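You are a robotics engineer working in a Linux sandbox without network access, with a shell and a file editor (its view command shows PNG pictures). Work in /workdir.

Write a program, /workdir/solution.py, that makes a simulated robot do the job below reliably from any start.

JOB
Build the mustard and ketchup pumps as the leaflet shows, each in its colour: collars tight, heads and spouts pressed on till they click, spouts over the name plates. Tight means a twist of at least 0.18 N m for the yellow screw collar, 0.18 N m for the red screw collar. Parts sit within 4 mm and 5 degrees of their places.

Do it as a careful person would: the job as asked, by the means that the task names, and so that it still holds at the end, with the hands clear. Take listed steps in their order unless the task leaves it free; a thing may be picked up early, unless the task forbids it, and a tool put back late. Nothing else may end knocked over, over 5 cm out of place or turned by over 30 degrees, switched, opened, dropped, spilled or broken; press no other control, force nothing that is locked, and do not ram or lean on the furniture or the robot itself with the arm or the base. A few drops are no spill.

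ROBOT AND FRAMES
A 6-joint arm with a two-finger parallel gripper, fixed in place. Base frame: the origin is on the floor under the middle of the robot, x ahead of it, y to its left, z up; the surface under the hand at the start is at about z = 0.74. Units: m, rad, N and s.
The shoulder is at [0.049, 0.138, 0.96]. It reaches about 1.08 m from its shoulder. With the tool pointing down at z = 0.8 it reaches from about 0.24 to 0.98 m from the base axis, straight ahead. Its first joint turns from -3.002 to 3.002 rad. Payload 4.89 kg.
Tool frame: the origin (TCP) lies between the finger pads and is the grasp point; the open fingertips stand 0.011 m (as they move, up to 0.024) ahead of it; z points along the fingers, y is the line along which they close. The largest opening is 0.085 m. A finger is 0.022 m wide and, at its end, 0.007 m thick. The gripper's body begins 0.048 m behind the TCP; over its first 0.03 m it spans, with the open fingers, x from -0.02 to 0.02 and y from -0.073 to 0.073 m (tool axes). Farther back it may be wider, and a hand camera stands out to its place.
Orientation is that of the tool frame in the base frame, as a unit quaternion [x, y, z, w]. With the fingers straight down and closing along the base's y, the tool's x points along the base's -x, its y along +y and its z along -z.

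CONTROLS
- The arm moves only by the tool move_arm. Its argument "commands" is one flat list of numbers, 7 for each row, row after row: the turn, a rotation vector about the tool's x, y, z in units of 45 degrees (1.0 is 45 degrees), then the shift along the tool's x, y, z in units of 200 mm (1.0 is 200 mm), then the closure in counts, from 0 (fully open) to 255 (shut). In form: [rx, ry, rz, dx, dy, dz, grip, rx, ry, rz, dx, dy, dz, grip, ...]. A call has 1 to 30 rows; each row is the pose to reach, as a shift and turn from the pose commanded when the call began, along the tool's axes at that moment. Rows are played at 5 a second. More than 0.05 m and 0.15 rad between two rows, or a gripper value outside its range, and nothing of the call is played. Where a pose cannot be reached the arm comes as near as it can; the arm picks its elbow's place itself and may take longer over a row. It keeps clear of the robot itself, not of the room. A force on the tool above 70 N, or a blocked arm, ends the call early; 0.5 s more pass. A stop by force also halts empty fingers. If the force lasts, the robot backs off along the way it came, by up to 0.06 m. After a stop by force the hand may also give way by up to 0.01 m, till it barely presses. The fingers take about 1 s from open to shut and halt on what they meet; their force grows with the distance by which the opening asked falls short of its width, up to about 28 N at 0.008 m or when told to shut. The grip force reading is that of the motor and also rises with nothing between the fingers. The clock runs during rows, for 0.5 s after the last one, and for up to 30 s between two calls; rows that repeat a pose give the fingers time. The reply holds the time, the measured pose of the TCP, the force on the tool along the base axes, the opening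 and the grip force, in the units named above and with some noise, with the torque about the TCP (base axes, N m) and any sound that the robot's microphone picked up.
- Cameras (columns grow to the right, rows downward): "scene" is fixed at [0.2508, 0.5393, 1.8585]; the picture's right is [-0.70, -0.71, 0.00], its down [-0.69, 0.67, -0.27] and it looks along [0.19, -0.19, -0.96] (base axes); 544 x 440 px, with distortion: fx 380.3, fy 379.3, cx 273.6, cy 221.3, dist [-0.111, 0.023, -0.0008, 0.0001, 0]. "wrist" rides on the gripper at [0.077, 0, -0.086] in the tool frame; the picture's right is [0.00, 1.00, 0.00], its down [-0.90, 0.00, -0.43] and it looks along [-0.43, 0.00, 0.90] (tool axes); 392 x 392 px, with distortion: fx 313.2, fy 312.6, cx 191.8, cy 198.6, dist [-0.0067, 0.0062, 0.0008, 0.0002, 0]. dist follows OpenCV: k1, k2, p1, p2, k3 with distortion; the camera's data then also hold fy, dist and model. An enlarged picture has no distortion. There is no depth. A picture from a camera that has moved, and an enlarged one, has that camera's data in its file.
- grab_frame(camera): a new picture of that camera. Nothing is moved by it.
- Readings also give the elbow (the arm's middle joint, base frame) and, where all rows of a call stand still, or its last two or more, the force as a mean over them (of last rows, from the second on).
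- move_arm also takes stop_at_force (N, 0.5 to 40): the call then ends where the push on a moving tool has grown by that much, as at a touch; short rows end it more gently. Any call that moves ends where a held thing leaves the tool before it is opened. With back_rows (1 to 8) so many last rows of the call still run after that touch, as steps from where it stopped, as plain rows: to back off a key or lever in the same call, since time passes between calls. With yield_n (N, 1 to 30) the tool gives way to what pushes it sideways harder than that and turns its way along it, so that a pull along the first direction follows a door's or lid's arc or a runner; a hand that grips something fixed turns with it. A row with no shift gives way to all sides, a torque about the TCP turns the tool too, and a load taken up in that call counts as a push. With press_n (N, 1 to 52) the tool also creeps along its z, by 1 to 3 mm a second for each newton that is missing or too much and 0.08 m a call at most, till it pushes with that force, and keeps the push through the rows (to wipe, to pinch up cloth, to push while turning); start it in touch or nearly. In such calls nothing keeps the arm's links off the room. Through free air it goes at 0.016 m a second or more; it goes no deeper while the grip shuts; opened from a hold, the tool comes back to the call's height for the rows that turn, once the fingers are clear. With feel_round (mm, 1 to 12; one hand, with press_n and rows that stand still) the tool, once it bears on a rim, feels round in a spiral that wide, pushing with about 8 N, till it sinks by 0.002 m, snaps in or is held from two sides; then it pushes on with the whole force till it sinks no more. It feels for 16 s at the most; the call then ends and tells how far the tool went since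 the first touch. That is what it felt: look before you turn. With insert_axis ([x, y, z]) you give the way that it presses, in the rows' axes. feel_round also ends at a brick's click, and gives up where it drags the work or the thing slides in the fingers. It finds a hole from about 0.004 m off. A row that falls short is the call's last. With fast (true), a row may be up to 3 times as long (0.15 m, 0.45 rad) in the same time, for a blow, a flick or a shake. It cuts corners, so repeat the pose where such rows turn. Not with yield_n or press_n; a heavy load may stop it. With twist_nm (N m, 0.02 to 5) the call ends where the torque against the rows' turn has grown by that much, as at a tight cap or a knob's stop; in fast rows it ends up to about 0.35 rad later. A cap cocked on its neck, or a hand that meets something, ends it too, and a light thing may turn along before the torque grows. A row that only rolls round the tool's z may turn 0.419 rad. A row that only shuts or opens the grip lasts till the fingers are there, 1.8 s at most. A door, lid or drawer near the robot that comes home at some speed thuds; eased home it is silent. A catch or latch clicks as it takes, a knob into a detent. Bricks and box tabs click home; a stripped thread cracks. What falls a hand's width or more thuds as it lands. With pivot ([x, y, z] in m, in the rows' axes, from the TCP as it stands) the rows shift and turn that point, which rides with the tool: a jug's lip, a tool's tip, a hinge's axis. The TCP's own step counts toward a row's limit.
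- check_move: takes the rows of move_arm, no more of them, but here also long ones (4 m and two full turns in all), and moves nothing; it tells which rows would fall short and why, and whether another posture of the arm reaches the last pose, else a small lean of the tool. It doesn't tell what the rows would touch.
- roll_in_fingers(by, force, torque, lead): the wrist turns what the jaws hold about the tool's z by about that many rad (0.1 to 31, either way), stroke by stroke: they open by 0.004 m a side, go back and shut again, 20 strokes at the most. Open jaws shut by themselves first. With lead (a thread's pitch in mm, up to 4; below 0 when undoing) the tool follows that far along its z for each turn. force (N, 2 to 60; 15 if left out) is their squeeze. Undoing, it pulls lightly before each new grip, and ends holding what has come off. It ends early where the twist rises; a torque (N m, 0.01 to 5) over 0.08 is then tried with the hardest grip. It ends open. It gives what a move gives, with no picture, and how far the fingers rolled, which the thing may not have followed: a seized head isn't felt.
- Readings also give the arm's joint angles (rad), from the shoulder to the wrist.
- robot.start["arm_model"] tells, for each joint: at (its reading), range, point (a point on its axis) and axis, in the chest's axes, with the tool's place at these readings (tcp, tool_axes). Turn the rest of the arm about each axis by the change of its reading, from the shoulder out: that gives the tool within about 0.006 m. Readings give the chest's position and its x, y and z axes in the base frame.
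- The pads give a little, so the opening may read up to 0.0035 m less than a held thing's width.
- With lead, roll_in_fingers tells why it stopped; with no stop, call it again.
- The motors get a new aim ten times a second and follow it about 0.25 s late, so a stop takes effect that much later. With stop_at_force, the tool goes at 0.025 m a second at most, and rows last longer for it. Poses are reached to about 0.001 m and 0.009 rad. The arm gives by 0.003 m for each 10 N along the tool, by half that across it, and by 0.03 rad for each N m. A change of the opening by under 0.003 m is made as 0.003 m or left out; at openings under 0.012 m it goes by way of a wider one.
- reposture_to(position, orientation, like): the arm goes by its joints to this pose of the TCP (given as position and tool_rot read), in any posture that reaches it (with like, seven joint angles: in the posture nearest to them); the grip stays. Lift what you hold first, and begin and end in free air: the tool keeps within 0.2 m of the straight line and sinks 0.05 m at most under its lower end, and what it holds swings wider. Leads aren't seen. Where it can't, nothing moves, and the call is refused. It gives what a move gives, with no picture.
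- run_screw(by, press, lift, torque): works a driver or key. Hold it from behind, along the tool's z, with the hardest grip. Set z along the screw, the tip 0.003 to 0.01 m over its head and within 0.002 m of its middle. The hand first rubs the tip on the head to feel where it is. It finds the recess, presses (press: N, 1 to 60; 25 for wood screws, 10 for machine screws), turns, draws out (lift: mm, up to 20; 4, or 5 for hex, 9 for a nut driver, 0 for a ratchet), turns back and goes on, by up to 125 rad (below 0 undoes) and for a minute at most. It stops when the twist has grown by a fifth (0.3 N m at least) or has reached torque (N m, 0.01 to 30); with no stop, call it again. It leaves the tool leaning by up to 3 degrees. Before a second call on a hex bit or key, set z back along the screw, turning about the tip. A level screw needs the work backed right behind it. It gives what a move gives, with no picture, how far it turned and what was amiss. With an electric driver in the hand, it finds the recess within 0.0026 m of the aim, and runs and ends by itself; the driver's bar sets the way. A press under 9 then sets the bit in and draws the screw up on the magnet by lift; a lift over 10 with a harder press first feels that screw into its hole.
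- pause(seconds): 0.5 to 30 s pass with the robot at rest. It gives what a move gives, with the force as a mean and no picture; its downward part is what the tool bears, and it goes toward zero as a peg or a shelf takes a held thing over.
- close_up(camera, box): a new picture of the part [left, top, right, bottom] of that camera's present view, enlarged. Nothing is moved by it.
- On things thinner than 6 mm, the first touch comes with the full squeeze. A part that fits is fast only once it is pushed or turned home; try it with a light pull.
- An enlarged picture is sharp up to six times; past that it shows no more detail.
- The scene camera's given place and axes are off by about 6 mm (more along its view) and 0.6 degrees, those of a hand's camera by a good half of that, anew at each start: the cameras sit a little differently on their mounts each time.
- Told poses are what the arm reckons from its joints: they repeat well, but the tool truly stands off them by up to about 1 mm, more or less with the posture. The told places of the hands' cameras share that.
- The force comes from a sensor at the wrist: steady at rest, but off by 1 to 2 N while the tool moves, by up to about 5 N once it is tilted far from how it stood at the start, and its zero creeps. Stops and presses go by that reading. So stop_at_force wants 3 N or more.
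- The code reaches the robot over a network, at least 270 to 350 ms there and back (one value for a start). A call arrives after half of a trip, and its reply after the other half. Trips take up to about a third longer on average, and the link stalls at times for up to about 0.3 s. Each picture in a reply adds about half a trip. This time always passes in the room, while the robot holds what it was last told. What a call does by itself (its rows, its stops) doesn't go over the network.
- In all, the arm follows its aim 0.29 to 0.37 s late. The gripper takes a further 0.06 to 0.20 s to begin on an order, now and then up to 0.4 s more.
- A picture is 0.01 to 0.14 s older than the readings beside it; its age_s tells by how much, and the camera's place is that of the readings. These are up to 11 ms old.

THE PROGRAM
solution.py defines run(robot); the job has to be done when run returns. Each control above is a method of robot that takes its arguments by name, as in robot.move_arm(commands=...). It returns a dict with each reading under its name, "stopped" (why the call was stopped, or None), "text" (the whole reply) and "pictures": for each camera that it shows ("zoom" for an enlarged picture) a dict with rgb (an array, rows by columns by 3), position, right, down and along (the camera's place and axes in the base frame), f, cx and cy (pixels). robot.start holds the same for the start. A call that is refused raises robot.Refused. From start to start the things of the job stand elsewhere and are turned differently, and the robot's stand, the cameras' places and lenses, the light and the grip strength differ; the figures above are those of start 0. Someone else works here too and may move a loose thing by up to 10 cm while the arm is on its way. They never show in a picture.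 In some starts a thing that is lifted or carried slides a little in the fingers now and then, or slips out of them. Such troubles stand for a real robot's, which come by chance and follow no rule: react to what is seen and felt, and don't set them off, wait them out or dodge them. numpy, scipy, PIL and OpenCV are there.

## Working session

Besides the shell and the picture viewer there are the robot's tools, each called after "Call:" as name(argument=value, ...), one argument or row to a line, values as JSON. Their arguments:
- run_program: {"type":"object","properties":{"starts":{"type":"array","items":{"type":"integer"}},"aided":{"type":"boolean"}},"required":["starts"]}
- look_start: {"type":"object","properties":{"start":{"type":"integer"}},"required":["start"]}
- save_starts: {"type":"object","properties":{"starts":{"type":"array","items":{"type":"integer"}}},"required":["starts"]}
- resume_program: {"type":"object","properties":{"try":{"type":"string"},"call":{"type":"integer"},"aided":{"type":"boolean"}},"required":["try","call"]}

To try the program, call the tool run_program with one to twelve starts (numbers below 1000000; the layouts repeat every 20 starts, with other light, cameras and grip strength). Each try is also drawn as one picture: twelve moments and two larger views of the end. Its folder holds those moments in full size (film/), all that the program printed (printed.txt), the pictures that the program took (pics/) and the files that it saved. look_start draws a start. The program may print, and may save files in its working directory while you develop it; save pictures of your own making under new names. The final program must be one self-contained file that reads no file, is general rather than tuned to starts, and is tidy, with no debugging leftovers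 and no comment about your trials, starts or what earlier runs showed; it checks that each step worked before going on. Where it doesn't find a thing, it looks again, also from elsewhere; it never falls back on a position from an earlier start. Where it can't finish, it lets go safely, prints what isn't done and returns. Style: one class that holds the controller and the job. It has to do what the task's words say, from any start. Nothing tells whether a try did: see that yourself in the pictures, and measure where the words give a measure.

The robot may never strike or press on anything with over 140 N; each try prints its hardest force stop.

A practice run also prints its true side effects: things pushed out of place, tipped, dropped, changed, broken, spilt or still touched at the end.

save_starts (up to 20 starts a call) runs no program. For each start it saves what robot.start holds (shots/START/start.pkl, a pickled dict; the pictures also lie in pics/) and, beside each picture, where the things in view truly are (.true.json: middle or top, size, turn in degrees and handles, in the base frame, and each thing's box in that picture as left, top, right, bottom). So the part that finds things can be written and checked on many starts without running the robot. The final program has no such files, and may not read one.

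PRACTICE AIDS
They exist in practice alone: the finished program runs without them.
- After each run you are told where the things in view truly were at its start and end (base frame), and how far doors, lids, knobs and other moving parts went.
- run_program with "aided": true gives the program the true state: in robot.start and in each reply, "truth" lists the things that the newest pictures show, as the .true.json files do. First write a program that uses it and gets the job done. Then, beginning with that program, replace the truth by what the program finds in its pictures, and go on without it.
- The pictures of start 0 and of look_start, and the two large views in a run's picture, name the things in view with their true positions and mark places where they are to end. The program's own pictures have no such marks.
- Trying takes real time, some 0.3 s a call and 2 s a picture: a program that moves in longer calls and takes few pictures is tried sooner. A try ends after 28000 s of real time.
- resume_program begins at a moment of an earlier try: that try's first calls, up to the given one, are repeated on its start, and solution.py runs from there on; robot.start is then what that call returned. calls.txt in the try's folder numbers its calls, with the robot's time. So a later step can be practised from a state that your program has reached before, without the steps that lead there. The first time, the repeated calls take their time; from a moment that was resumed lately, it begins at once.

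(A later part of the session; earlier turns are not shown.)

Call:
run_program(
  starts=[10,11,12,14],
  aided=true,
)

```text
start 10: the program ran to its end; ended at 2662 s after 1060 calls; force stops 0; side effects: none; picture: runs/027_start10/film.png
truly, at the start (base frame, m): pump stand middle [0.662, 0.158, 0.771], turned 177.0 degrees; sauce well middle [0.552, 0.357, 0.787], turned -19.0 degrees; yellow pump plate middle [0.502, 0.51, 0.755], turned -15.0 degrees; pump barrel middle [0.448, 0.203, 0.799], turned -90.0 degrees; yellow plunger middle [0.719, 0.426, 0.822], turned -98.0 degrees; sauce well middle [0.39, 0.067, 0.787], turned -173.0 degrees; red pump plate middle [0.545, -0.105, 0.755], turned -18.0 degrees; pump barrel middle [0.434, -0.113, 0.799], turned -116.0 degrees; red plunger middle [0.717, -0.092, 0.822], turned -98.0 degrees; yellow screw collar middle [0.436, 0.307, 0.752], turned -36.0 degrees; yellow pump head middle [0.499, 0.612, 0.753], turned -47.0 degrees; yellow spout middle [0.706, 0.508, 0.788], turned -98.0 degrees; red screw collar middle [0.565, -0.234, 0.752], turned 80.0 degrees; red pump head middle [0.629, -0.3, 0.753], turned 91.0 degrees; red spout middle [0.682, -0.168, 0.788], turned -98.0 degrees
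truly, at the end (base frame, m): pump stand middle [0.662, 0.158, 0.771], turned 177.0 degrees; sauce well middle [0.712, 0.13, 0.797], turned -3.0 degrees; yellow pump plate middle [0.711, 0.129, 0.852], turned 177.0 degrees; sauce well middle [0.39, 0.067, 0.787], turned -173.0 degrees; red pump plate middle [0.545, -0.105, 0.755], turned -18.0 degrees; pump barrel middle [0.434, -0.113, 0.799], turned -116.0 degrees; red plunger middle [0.717, -0.092, 0.822], turned -98.0 degrees; yellow screw collar middle [0.71, 0.11, 0.87], turned -144.0 degrees; yellow pump head middle [0.71, 0.11, 0.916], turned 0.0 degrees; yellow spout middle [0.502, 0.502, 0.747], turned 89.0 degrees; red screw collar middle [0.565, -0.234, 0.752], turned 80.0 degrees; red pump head middle [0.629, -0.3, 0.753], turned 91.0 degrees; red spout middle [0.682, -0.168, 0.788], turned -98.0 degrees; drying block middle [0.718, 0.425, 0.757], turned -98.0 degrees
Stopped: the yellow spout could not be fitted. Not done: red well, red plate, red barrel, red plunger, red collar, red head, yellow spout, red spout.

start 11: the program ran to its end; ended at 1972 s after 871 calls; force stops 0; side effects: none; picture: runs/027_start11/film.png
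truly, at the start (base frame, m): pump stand middle [0.728, 0.158, 0.771], turned -89.0 degrees; sauce well middle [0.593, 0.331, 0.787], turned 101.0 degrees; yellow pump plate middle [0.716, 0.613, 0.755], turned -78.0 degrees; pump barrel middle [0.893, 0.257, 0.799], turned 82.0 degrees; yellow plunger middle [0.749, 0.426, 0.822], turned -57.0 degrees; sauce well middle [0.881, -0.288, 0.787], turned 96.0 degrees; red pump plate middle [0.545, 0.136, 0.755], turned 179.0 degrees; pump barrel middle [0.684, -0.037, 0.799], turned -43.0 degrees; red plunger middle [0.866, -0.086, 0.822], turned -81.0 degrees; yellow screw collar middle [0.97, 0.464, 0.752], turned -44.0 degrees; yellow pump head middle [0.876, 0.354, 0.753], turned -36.0 degrees; yellow spout middle [0.686, 0.48, 0.788], turned -57.0 degrees; red screw collar middle [0.772, -0.025, 0.752], turned 108.0 degrees; red pump head middle [0.643, -0.109, 0.753], turned -117.0 degrees; red spout middle [0.854, -0.169, 0.788], turned -81.0 degrees; drying block middle [0.749, 0.426, 0.757], turned -57.0 degrees
truly, at the end (base frame, m): pump stand middle [0.728, 0.158, 0.771], turned -89.0 degrees; sauce well middle [0.754, 0.107, 0.797], turned 91.0 degrees; yellow pump plate middle [0.716, 0.613, 0.755], turned -78.0 degrees; pump barrel middle [0.772, 0.109, 0.818], turned 51.0 degrees; yellow plunger middle [0.749, 0.426, 0.822], turned -57.0 degrees; sauce well middle [0.881, -0.288, 0.787], turned 96.0 degrees; red pump plate middle [0.753, 0.108, 0.852], turned -89.0 degrees; pump barrel middle [0.684, -0.037, 0.799], turned -43.0 degrees; red plunger middle [0.772, 0.109, 0.839], turned -55.0 degrees; yellow screw collar middle [0.97, 0.464, 0.752], turned -44.0 degrees; yellow pump head middle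 [0.876, 0.354, 0.753], turned -36.0 degrees; yellow spout middle [0.686, 0.48, 0.788], turned -57.0 degrees; red screw collar middle [0.523, 0.535, 0.752], turned -100.0 degrees; red pump head middle [0.643, -0.109, 0.753], turned -117.0 degrees; red spout middle [0.854, -0.169, 0.788], turned -81.0 degrees; drying block middle [0.749, 0.426, 0.757], turned -57.0 degrees
red plunger: the barrel is not where it was expected
red plunger: the barrel is not where it was expected
red plunger: the barrel is not where it was expected
Stopped: the red collar could not be fitted. Not done: yellow well, yellow plate, yellow barrel, yellow plunger, yellow collar, red collar, yellow head, red head, yellow spout, red spout.

start 12: the program ran to its end; ended at 745 s after 330 calls; force stops 0; side effects: none; picture: runs/027_start12/film.png
truly, at the start (base frame, m): pump stand middle [0.714, 0.3, 0.771], turned 87.0 degrees; sauce well middle [0.409, 0.441, 0.787], turned -147.0 degrees; yellow pump plate middle [0.602, 0.752, 0.755], turned 172.0 degrees; pump barrel middle [0.843, 0.568, 0.799], turned -41.0 degrees; yellow plunger middle [0.751, 0.558, 0.822], turned -91.0 degrees; sauce well middle [0.452, 0.18, 0.787], turned 129.0 degrees; red pump plate middle [0.604, -0.134, 0.755], turned -38.0 degrees; pump barrel middle [0.542, 0.155, 0.799], turned 79.0 degrees; red plunger middle [0.778, 0.04, 0.822], turned -89.0 degrees; yellow screw collar middle [0.598, 0.504, 0.752], turned -176.0 degrees; yellow pump head middle [0.574, 0.356, 0.753], turned 177.0 degrees; yellow spout middle [0.728, 0.639, 0.788], turned -91.0 degrees; red screw collar middle [0.588, 0.029, 0.752], turned -111.0 degrees; red pump head middle [0.422, 0.031, 0.753],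 turned -122.0 degrees; red spout middle [0.756, -0.04, 0.788], turned -89.0 degrees
truly, at the end (base frame, m): pump stand middle [0.714, 0.3, 0.771], turned 87.0 degrees; sauce well middle [0.685, 0.249, 0.797], turned 87.0 degrees; yellow pump plate middle [0.684, 0.248, 0.852], turned 87.0 degrees; pump barrel middle [0.451, 0.613, 0.754], turned -73.0 degrees; yellow plunger middle [0.751, 0.558, 0.822], turned -91.0 degrees; sauce well middle [0.452, 0.18, 0.787], turned 129.0 degrees; red pump plate middle [0.604, -0.134, 0.755], turned -38.0 degrees; pump barrel middle [0.542, 0.155, 0.799], turned 79.0 degrees; red plunger middle [0.778, 0.04, 0.822], turned -89.0 degrees; yellow screw collar middle [0.598, 0.504, 0.752], turned -176.0 degrees; yellow pump head middle [0.574, 0.356, 0.753], turned 177.0 degrees; yellow spout middle [0.728, 0.639, 0.788], turned -91.0 degrees; red screw collar middle [0.588, 0.029, 0.752], turned -111.0 degrees; red pump head middle [0.422, 0.031, 0.753], turned -122.0 degrees; red spout middle [0.756, -0.04, 0.788], turned -89.0 degrees; drying block middle [0.751, 0.558, 0.757], turned -91.0 degrees
yellow plate: the plate was lost: it slipped out of the fingers
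yellow barrel: the barrel did not go in
yellow barrel: the arm did not get there (None)
yellow barrel: the arm did not get there (None)
yellow barrel: the arm did not get there (None)
yellow barrel: the arm did not get there (None)
yellow barrel: the arm did not get there (None)
yellow barrel: the arm did not get there (None)
yellow barrel: the arm did not get there (None)
Stopped: the yellow barrel could not be fitted. Not done: red well, red plate, yellow barrel, red barrel, yellow plunger, red plunger, yellow collar, red collar, yellow head, red head, yellow spout, red spout.

start 14: the program ran to its end; ended at 1258 s after 601 calls; force stops 0; side effects: none; picture: runs/027_start14/film.png
truly, at the start (base frame, m): pump stand middle [0.592, 0.222, 0.771], turned 107.0 degrees; sauce well middle [0.353, 0.588, 0.787], turned 153.0 degrees; yellow pump plate middle [0.46, 0.408, 0.755], turned 87.0 degrees; pump barrel middle [0.716, 0.411, 0.799], turned -115.0 degrees; yellow plunger middle [0.652, 0.508, 0.822], turned -95.0 degrees; sauce well middle [0.406, 0.104, 0.787], turned -157.0 degrees; red pump plate middle [0.496, -0.077, 0.755], turned -105.0 degrees; pump barrel middle [0.807, -0.027, 0.799], turned 90.0 degrees; red plunger middle [0.7, -0.036, 0.822], turned -90.0 degrees; yellow screw collar middle [0.597, 0.707, 0.752], turned 85.0 degrees; yellow pump head middle [0.773, 0.583, 0.753], turned -111.0 degrees; yellow spout middle [0.635, 0.59, 0.788], turned -95.0 degrees; red screw collar middle [0.514, -0.197, 0.752], turned 112.0 degrees; red pump head middle [0.536, 0.054, 0.753], turned 149.0 degrees; red spout middle [0.675, -0.116, 0.788], turned -90.0 degrees; pump leaflet middle [0.874, 0.25, 0.873], turned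 -84.0 degrees
truly, at the end (base frame, m): pump stand middle [0.592, 0.222, 0.771], turned 107.0 degrees; sauce well middle [0.582, 0.166, 0.797], turned 107.0 degrees; yellow pump plate middle [0.451, 0.359, 0.755], turned 149.0 degrees; pump barrel middle [0.403, 0.214, 0.754], turned -145.0 degrees; yellow plunger middle [0.652, 0.508, 0.822], turned -95.0 degrees; sauce well middle [0.404, 0.103, 0.787], turned -157.0 degrees; red pump plate middle [0.496, -0.077, 0.755], turned -105.0 degrees; pump barrel middle [0.807, -0.027, 0.799], turned 90.0 degrees; red plunger middle [0.7, -0.036, 0.822], turned -90.0 degrees; yellow pump head middle [0.773, 0.583, 0.753], turned -111.0 degrees; yellow spout middle [0.635, 0.59, 0.788], turned -95.0 degrees; red screw collar middle [0.514, -0.197, 0.752], turned 112.0 degrees; red pump head middle [0.536, 0.054, 0.753], turned 149.0 degrees; red spout middle [0.675, -0.116, 0.788], turned -90.0 degrees
yellow barrel: the plate is not where it was expected
yellow barrel: the barrel is not where it was expected
yellow barrel: the plate is not where it was expected
yellow barrel: the fingers did not close on the barrel
yellow barrel: the plate is not where it was expected
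yellow barrel: the plate is not where it was expected
yellow barrel: the plate is not where it was expected
yellow barrel: the plate is not where it was expected
Stopped: the yellow barrel could not be fitted. Not done: red well, red plate, yellow barrel, red barrel, yellow plunger, red plunger, yellow collar, red collar, yellow head, red head, yellow spout, red spout.
```

```bash
cd /workdir && ls && ls runs | tail -8 && wc -l src/*.py
```

```text
base.py
build.sh
dimfit.py
e1.py
e2.py
e3.py
e4.py
e5.py
e6.py
ed.py
ex1.py
ex10.py
ex2.py
ex2b.py
ex3.py
ex4.py
ex5.py
ex6.py
ex7.py
ex8.py
ex9.py
final.py
final_a.py
fitdev.py
k.py
lg.py
mont.py
mounts.pkl
o.txt
o2.txt
p1.txt
p2.txt
pics
plantest.py
runs
rv.py
shots
solution.py
src
src_bak1
src_bak2
src_old_head.py
st.py
st1.txt
start0
t1.py
t10.py
t11.py
t12.py
t13.py
t14.py
t15.py
t16.py
t17.py
t18.py
t19.py
t2.py
t20.py
t21.py
t22.py
t3.py
t4.py
t5.py
t6.py
t7.py
t8.py
t9.py
tools.py
tr.py
v
026_start28
026_start4
026_start7
026_start9
027_start10
027_start11
027_start12
027_start14
  351 src/a_head.py
  392 src/b_see.py
  152 src/c_move.py
  459 src/d_job.py
   75 src/z_dev.py
 1429 total
```

```bash
cd /workdir && cat src/a_head.py
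```

```text
"""Builds the mustard and ketchup pumps on their stand, guided by the wrist camera.

Shapes and grips are listed in mm, in each thing's own frame (origin in the middle of its foot,
z up). Everything else is in metres and radians; poses are 4 x 4 matrices in the base frame.
"""
from functools import lru_cache, partial
from itertools import islice
from types import SimpleNamespace

import cv2
import numpy as np
from scipy.spatial.transform import Rotation

MM = 0.001
DEG = np.pi / 180
TABLE = 0.74
UP = np.array([0.0, 0.0, 1.0])
WORK_AREA = (0.16, -0.60, 1.16, 0.92)
COLOURS = ('yellow', 'red')
PAINTS = ('yellow', 'red', 'wood', 'pale', 'table', 'chrome')

SHOULDER = np.array([0.06, 0.0, 0.96])
UPPER_ARM, FOREARM, SIDE_STEP, WRIST_LINK, HAND_LENGTH = 0.425, 0.392, 0.134, 0.1, 0.242
WIDEST = 85 * MM
STEEPEST = 66 * DEG
DOWNWARD = np.diag([-1.0, 1.0, -1.0, 1.0])


# ---------------------------------------------------------------------------------- geometry

def pose(position=(0, 0, 0), turn=(0, 0, 0)):
    """A pose from a position and a rotation vector."""
    matrix = np.eye(4)
    matrix[:3, :3] = Rotation.from_rotvec(turn).as_matrix()
    matrix[:3, 3] = position
    return matrix


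def yawed(angle):
    return pose(turn=(0, 0, angle))


def pitched(angle):
    return pose(turn=(0, angle, 0))


def lifted(frame, height):
    return pose((0, 0, height)) @ frame


def backed(tool, distance):
    return tool @ pose((0, 0, -distance))


def inverse(frame):
    return np.linalg.inv(frame)


def turn_of(frame):
    return Rotation.from_matrix(frame[..., :3, :3]).as_rotvec()


def yaw_of(frame):
    return np.arctan2(frame[1, 0], frame[0, 0])


def angle_between(a, b):
    return np.arccos(np.clip(np.sum(unit(a) * unit(b), axis=-1), -1, 1))


def unit(vectors):
    return vectors / np.maximum(np.linalg.norm(vectors, axis=-1, keepdims=True), 1e-9)


def carried(frame, points):
    """Points of a frame (or of a stack of frames) in the coordinates of its parent."""
    return points @ np.swapaxes(frame[..., :3, :3], -1, -2) + frame[..., None, :3, 3]


def ring(z, diameter, y=0):
    """Points and tangents of a level circle."""
    angle = np.linspace(0, 2 * np.pi, int(20 + diameter), endpoint=False)
    cos, sin, zero = np.cos(angle), np.sin(angle), 0 * angle
    return np.c_[diameter / 2 * cos, y + diameter / 2 * sin, z + zero, -sin, cos, zero]


def line(start, end):
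    """Points and tangents of a straight edge, short of its corners."""
    way = np.subtract(end, start)
    length = np.linalg.norm(way)
    along = np.linspace(3 / length, 1 - 3 / length, int(2.3 * np.sqrt(length)))
    return np.c_[start + along[:, None] * way, np.tile(way / length, (len(along), 1))]


def outline(*corners):
    return np.vstack([line(a, b) for a, b in zip(corners, corners[1:] + corners[:1])])


def oblong(z, width, length, x=0, y=0):
    return outline(*[(x + i * width / 2, y + j * length / 2, z)
                     for i, j in ((-1, -1), (1, -1), (1, 1), (-1, 1))])


def box(z0, z1, width, length, x=0, y=0, corner=0, paint=None):
    """An upright prism with rounded corners."""
    return SimpleNamespace(middle=np.array([x, y, (z0 + z1) / 2]) * MM, corner=corner * MM,
                           half=np.array([width, length, z1 - z0]) / 2 * MM, paint=paint)


def drum(z0, z1, diameter, y=0, paint=None):
    return box(z0, z1, diameter, diameter, 0, y, diameter / 2, paint)


def skin(solids, spacing):
    """Points spread over the surfaces of some solids."""
    points = []
    for solid in solids:
        steps = [np.linspace(-1, 1, int(np.ceil(2 * half / spacing)) + 1) for half in solid.half]
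        grid = np.stack(np.meshgrid(*steps), axis=-1).reshape(-1, 3)
        grid = grid[np.abs(grid).max(axis=1) == 1] * solid.half
        straight = solid.half - (solid.corner, solid.corner, 0)
        core = np.clip(grid, -straight, straight)
        bulge = np.minimum(np.linalg.norm(grid - core, axis=1, keepdims=True), solid.corner)
        points.append(solid.middle + core + unit(grid - core) * bulge)
    return np.vstack(points)


def distance_to(solids, frame, points):
    """Signed distance from points to the nearest of some solids."""
    local = (points - frame[:3, 3]) @ frame[:3, :3]
    nearest = np.inf
    for solid in solids:
        x, y, z = np.moveaxis(np.abs(local - solid.middle) - solid.half, -1, 0)
        x, y = x + solid.corner, y + solid.corner
        side = np.hypot(x.clip(0), y.clip(0)) + np.minimum(np.maximum(x, y), 0) - solid.corner
        whole = np.hypot(side.clip(0), z.clip(0)) + np.minimum(np.maximum(side, z), 0)
        nearest = np.minimum(nearest, whole)
    return nearest


# ---------------------------------------------------------------------------------- the things

def shape(edges, solids, tubes=(), period=2 * np.pi, soft_edges=(), hollows=()):
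    """Edges and the flanks of tubes show in pictures; solids hide, collide and bear paint.

    The period is the turn after which the shape looks the same (0 for a round one). Soft edges
    are less exact, and used only when the thing has tipped over. A finger may enter a hollow.
    """
    points = skin(solids, 8 * MM)
    low, high = points.min(axis=0), points.max(axis=0)
    return SimpleNamespace(edges=edges, soft_edges=soft_edges, solids=solids, tubes=tubes,
                           hollows=hollows, period=period, skin=points, middle=(low + high) / 2,
                           radius=np.linalg.norm(high - low) / 2)


SHAPES = {
    'stand': shape(
        [oblong(62, 199.2, 127.7, 0, 25.6),
         oblong(62, 62.4, 101.9, -52, 25.6), oblong(62, 62.4, 101.9, 52, 25.6),
         oblong(10.7, 80.2, 39.1, -52, -64.1), oblong(10.7, 80.2, 39.1, 52, -64.1)],
        [box(0, 62, 199, 127.5, 0, 25.6, paint='pale'), box(0, 9, 200, 52, 0, -63.5),
         box(9, 10.7, 80, 39, -52, -64.1, paint='yellow'),
         box(9, 10.7, 80, 39, 52, -64.1, paint='red')]),
    'leaflet': shape(
        [outline((-210, -96, 0), (210, -96, 0), (210, 44, 263), (-210, 44, 263))],
        [box(z, z + 22, 420, 184 - 0.69 * z, 0, 2 + 0.165 * z, paint='pale')
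         for z in range(0, 264, 22)]),
    'block': shape(
        [oblong(34, 219, 63)], [box(0, 34, 220, 64, paint='wood')], period=np.pi),
    'well': shape(
        [oblong(95, 56, 96), oblong(95, 51, 91)],
        [box(0, 95, 56, 96, corner=4, paint='pale')], period=np.pi, hollows=[box(3, 140, 51, 91)],
        soft_edges=[oblong(0.8, 54.6, 94.6),
                    *(line((x, y, 0), (x, y, 95)) for x in (-27.2, 27.2) for y in (-47.2, 47.2))]),
    'plate': shape(
        [oblong(18, 57.8, 97.9), ring(18, 11.5, -32), ring(30, 32, 20), ring(30, 28, 20),
         ring(28.5, 25, 20), oblong(8, 57.8, 97.9), ring(8, 11.5, -32), ring(8, 25, 20)],
        [box(8, 18, 58, 98, paint='own'), box(0, 8, 4, 88, -22), box(0, 8, 4, 88, 22),
         drum(18, 28, 33, 20)]),
    'barrel': shape(
        [ring(119, 30.5), ring(119, 23), ring(107.5, 32.6), ring(0, 24)],
        [drum(107.5, 116, 32.5, paint='pale'), drum(116, 119, 30.5, paint='pale'),
         drum(0, 107.5, 24)],
        [((0, 0, 3), (0, 0, 107), 24)], period=0),
    'plunger': shape(
        [ring(152, 5), ring(150, 10), ring(104, 17), ring(90, 17), ring(26, 17), ring(0, 17)],
        [drum(0, 26, 17, paint='own'), drum(26, 150, 10), drum(90, 104, 17, paint='own')],
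        [((0, 0, 104), (0, 0, 150), 10), ((0, 0, 26), (0, 0, 87), 10),
         ((0, 0, 0), (0, 0, 26), 17), ((0, 0, 90), (0, 0, 104), 17)], period=0),
    'collar': shape(
        [ring(24, 39.7), ring(24, 11.3), ring(22.2, 44), ring(0, 44), ring(0, 38)],
        [drum(0, 22, 44, paint='own'), drum(22, 24, 39.7, paint='own')],
        [((0, 0, 0), (0, 0, 22), 44)], period=0),
    'head': shape(
        [ring(23.2, 35.3), ring(13, 35.3), ring(0, 22), ring(0, 14.3)],
        [drum(13, 23, 35.3, paint='own'), drum(0, 13, 22, paint='own'),
         drum(23, 26, 25, paint='own')],
        [((0, 0, 13), (0, 0, 23), 35.3)], period=0),
    'spout': shape(
        [ring(1.5, 10), ring(25, 18), ring(49.5, 18)],
        [drum(0, 25, 10, paint='own'), drum(25, 49.5, 18, paint='own'), drum(49.5, 70, 8.5),
         box(68, 74.5, 6, 44, 0, -22, paint='chrome'), box(61, 67, 6, 5, 0, -46.5),
         box(52, 59, 6, 5, 0, -52)],
        [((0, 0, 0), (0, 0, 25), 10), ((0, 0, 25), (0, 0, 49.5), 18),
         ((0, -7, 71.3), (0, -41, 71.3), 8.6), ((0, -43.5, 69), (0, -54.5, 51.5), 8.6)]),
}

# Turns that bring a part's y onto the line along which the fingers close.
ALL_ROUND = np.array([yawed(angle * DEG) for angle in range(0, 360, 15)])
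ALONG, ACROSS, NOSE_FROM_CAMERA = ALL_ROUND[0::12], ALL_ROUND[6::12], ALL_ROUND[16:21]
ENDWISE = pose(turn=(90 * DEG, 0, 0)) @ ALONG

# Ways to take a part, the best first: the point between the pads, the width there, how far the
# fingertips pass that point, and the lines along which they may close.
GRIPS = {
    'well': [((0, y, z), 56, 11, ACROSS) for z in (85, 48, 10) for y in (0, -14, 14, -38, 38)]
            + [((0, y, z), 2.5, 9, ALONG) for z in (84, 89, 93) for y in (-46.75, 46.75)],
    'plate': [((0, y, 13), 58, depth, ACROSS) for depth in (4.5, 0) for y in (0, -14, 14, -30, 30)]
             + [((0, 20, 25), 33.5, depth, ALL_ROUND) for depth in (4.5, 0)],
    'barrel': [((0, 0, 113.5), 32.5, depth, ALL_ROUND) for depth in (4.5, 1)]
              + [((0, 0, z), 24, depth, ALL_ROUND) for z in (85, 55, 25) for depth in (8, 3)],
    'plunger': [((0, 0, 138), 10, 13, ALL_ROUND)]
               + [((0, 0, z), 10, depth, ALL_ROUND) for z in (130, 58) for depth in (6, 2, -1, -3)],
    'collar': [((0, 0, 13), 44, depth, ALL_ROUND) for depth in (7, 2)] + [((0, 0, 7), 44, 9, ALL_ROUND)],
    'head': [((0, 0, z), 35.3, depth, ALL_ROUND) for z, depth in ((18, 9), (18, 4), (9, 10), (18, 0))]
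            + [((0, 0, z), 22, 4, ALL_ROUND) for z in (6, 1)],
    'spout': [((0, 0, 41), 18, depth, NOSE_FROM_CAMERA) for depth in (8, 6, 4)]
             + [((0, 0, 41), 18, 8, ALL_ROUND)]
             + [((0, 0, 35), 18, depth, ALL_ROUND) for depth in (6, 2, -1, -3)]
             + [((0, 0, 10), 10, 3, ALL_ROUND), ((0, -27, 71.3), 9, 2, ENDWISE)],
}


def step(parent, mouth, seat, stroke, click=False):
    """A step of the leaflet: the part goes straight down at the mouth of its parent.

    The seat is the height of its foot over the table, the stroke how far above that it begins.
    """
    return SimpleNamespace(parent=parent, mouth=np.array(mouth) * MM, seat=TABLE + seat * MM,
                           stroke=stroke * MM, click=click)


STEPS = {
    'well': step('stand', (52, 25.6, 62), 10, 62),
    'plate': step('well', (0, 0, 95), 97, 18),
    'barrel': step('plate', (0, 20, 30), 19, 118),
    'plunger': step('barrel', (0, 0, 119), 23, 125),
    'collar': step('plunger', (0, 0, 152), 124.5, 60),
    'head': step('plunger', (0, 0, 152), 163, 22, click=True),
    'spout': step('plate', (0, -32, 18), 91, 34, click=True),
}
TIGHT_COLLAR_SEAT = TABLE + 118 * MM
TIGHT_TWIST, THREAD_PITCH = 0.35, 3
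LEDGES = (0, 34, 62, 115)
BLOCK_HOLES = {'plunger': [(0, 0, 6)], 'spout': [(-80, 0, 9), (80, 0, 9)]}


def thing_at(kind, colour, frame, merit=0.0):
    return SimpleNamespace(kind=kind, colour=colour, pose=frame, merit=merit, lost=False, clicked=False)


def by_merit(guesses):
    return sorted(guesses, key=lambda guess: -guess.merit)


def resting(kind, turn, height=0.0):
    """A thing so turned, with its middle over the origin and its lowest point at a height."""
    points = carried(turn, SHAPES[kind].skin)
    x, y, _ = carried(turn, SHAPES[kind].middle[None])[0]
    return pose((-x, -y, TABLE + height - points[:, 2].min())) @ turn


def ways_to_lie(kind, inclines, height=0):
    """Poses, apart from place and yaw, in which a fallen part may have come to rest."""
    spins = np.arange(0, SHAPES[kind].period or 1, 90 * DEG)
    return [resting(kind, pitched(incline * DEG) @ yawed(spin), height * MM)
            for incline in inclines for spin in (spins if incline % 180 else spins[:1])]


def distance_from(thing, points):
    """Signed distance from points to a thing's material."""
    form = SHAPES[thing.kind]
    return np.maximum(distance_to(form.solids, thing.pose, points),
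                      -distance_to(form.hollows, thing.pose, points))


def finger_reach(opening):
    """How far the fingertips stand ahead of the TCP."""
    return np.interp(opening / MM, (18, 32, 45, 58, 72, 85), (24.1, 23.4, 21.8, 19.5, 16, 10.9)) * MM


def fingers(opening):
    """The solids of both fingers and their links, in the tool frame."""
    tip, half = finger_reach(opening) / MM, opening / MM / 2
    return [solid for side in (-1, 1) for solid in (
        box(tip - 40, tip, 22, 7, y=side * (half + 3.5)),
        box(tip - 44, tip - 6, 22, 14, y=side * (half + 7)),
        box(tip - 62, tip - 40, 30, 36, y=side * (half + 16)))]


@lru_cache
def hand_skin(opening):
    """Points on the fingers, the gripper's body, the wrist and the camera."""
    body = [box(-100, finger_reach(opening) / MM - 62, 42, 126 + 26 * opening / WIDEST),
            drum(-300, -100, 80), box(-124, -83, 36, 36, x=85), box(-130, -105, 34, 20, x=54),
            box(-125, -85, 24, 40, x=-45)]
    return np.vstack([skin(fingers(opening), 11 * MM), skin(body, 18 * MM)])


def arm_at(tools):
    """For a stack of tool poses: which are in reach, the last joint, and balls along the arm."""
    x_axis, y_axis, z_axis, position = np.moveaxis(tools[:, :3], -1, 0)
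    wrist = position - HAND_LENGTH * z_axis - SHOULDER
    span = np.hypot(wrist[:, 0], wrist[:, 1]).clip(SIDE_STEP)
    heading = np.arctan2(wrist[:, 1], wrist[:, 0]) - np.arcsin(SIDE_STEP / span)
    ahead = np.c_[np.cos(heading), np.sin(heading), 0 * heading]
    left = np.cross(UP, ahead)
    link = unit(np.cross(z_axis, left))
    fore_end = wrist - SIDE_STEP * left - WRIST_LINK * link
    out, height = np.sum(fore_end * ahead, axis=1), fore_end[:, 2]
    cos = (out ** 2 + height ** 2 - UPPER_ARM ** 2 - FOREARM ** 2) / (2 * UPPER_ARM * FOREARM)
    bend = np.arccos(cos.clip(-1, 1))
    lean = np.arctan2(out, height) - np.arctan2(FOREARM * np.sin(bend), UPPER_ARM + FOREARM * cos)
    elbow = UPPER_ARM * (np.sin(lean)[:, None] * ahead + np.cos(lean)[:, None] * UP)
    roll = np.arctan2(np.sum(link * y_axis, axis=1), -np.sum(link * x_axis, axis=1))
    off_the_body = (out > 0.08) & (bend < 2.65) & ((lean > 0) | (elbow[:, 1] > -0.072))
    wrist_free = (np.abs(roll) < 2.85) & (np.abs(np.sum(z_axis * left, axis=1)) < 0.9)
    forearm = unit(fore_end - elbow)
    for x, z, room in ((0, -0.14, 0.136), (0.085, -0.104, 0.08)):
        offset = position + x * x_axis + z * z_axis - SHOULDER - fore_end
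        offset -= np.sum(offset * forearm, axis=1, keepdims=True).clip(max=0) * forearm
        wrist_free &= np.linalg.norm(offset, axis=1) > room
    in_reach = off_the_body & wrist_free & (bend > 0.16)
    bones = ((SIDE_STEP * left, elbow + SIDE_STEP * left, 0.075), (elbow, fore_end, 0.062),
             (fore_end - 0.02 * left, fore_end + 0.16 * left, 0.06),
             (wrist - 0.13 * link, wrist + 0.02 * link, 0.058))
    along = np.linspace(0, 1, 12)[:, None]
    balls = np.concatenate([a[:, None] + along * (b - a)[:, None] for a, b, _ in bones], axis=1)
    return SimpleNamespace(in_reach=in_reach, roll=roll, balls=SHOULDER + balls,
                           radii=np.repeat([radius for *_, radius in bones], len(along)))


def paint_of(rgb):
    """Which pixels have which of the paints, one channel for each."""
    hue, saturation, _ = cv2.split(cv2.cvtColor(rgb, cv2.COLOR_RGB2HSV))
    greenish = (hue > 100) & (hue < 200) & (saturation > 0.1)
    return np.dstack([(hue < 72) & (saturation > np.interp(hue, (28, 30, 35, 38), (1, 0.6, 0.56, 0.3))),
                      ((hue < 22) | (hue > 335)) & (saturation > 0.25),
                      (hue > 22) & (hue < 48) & (saturation > 0.28) & (saturation < 0.66),
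                      (saturation < 0.33) & ~greenish, greenish, ~greenish]).astype(np.float32)
```

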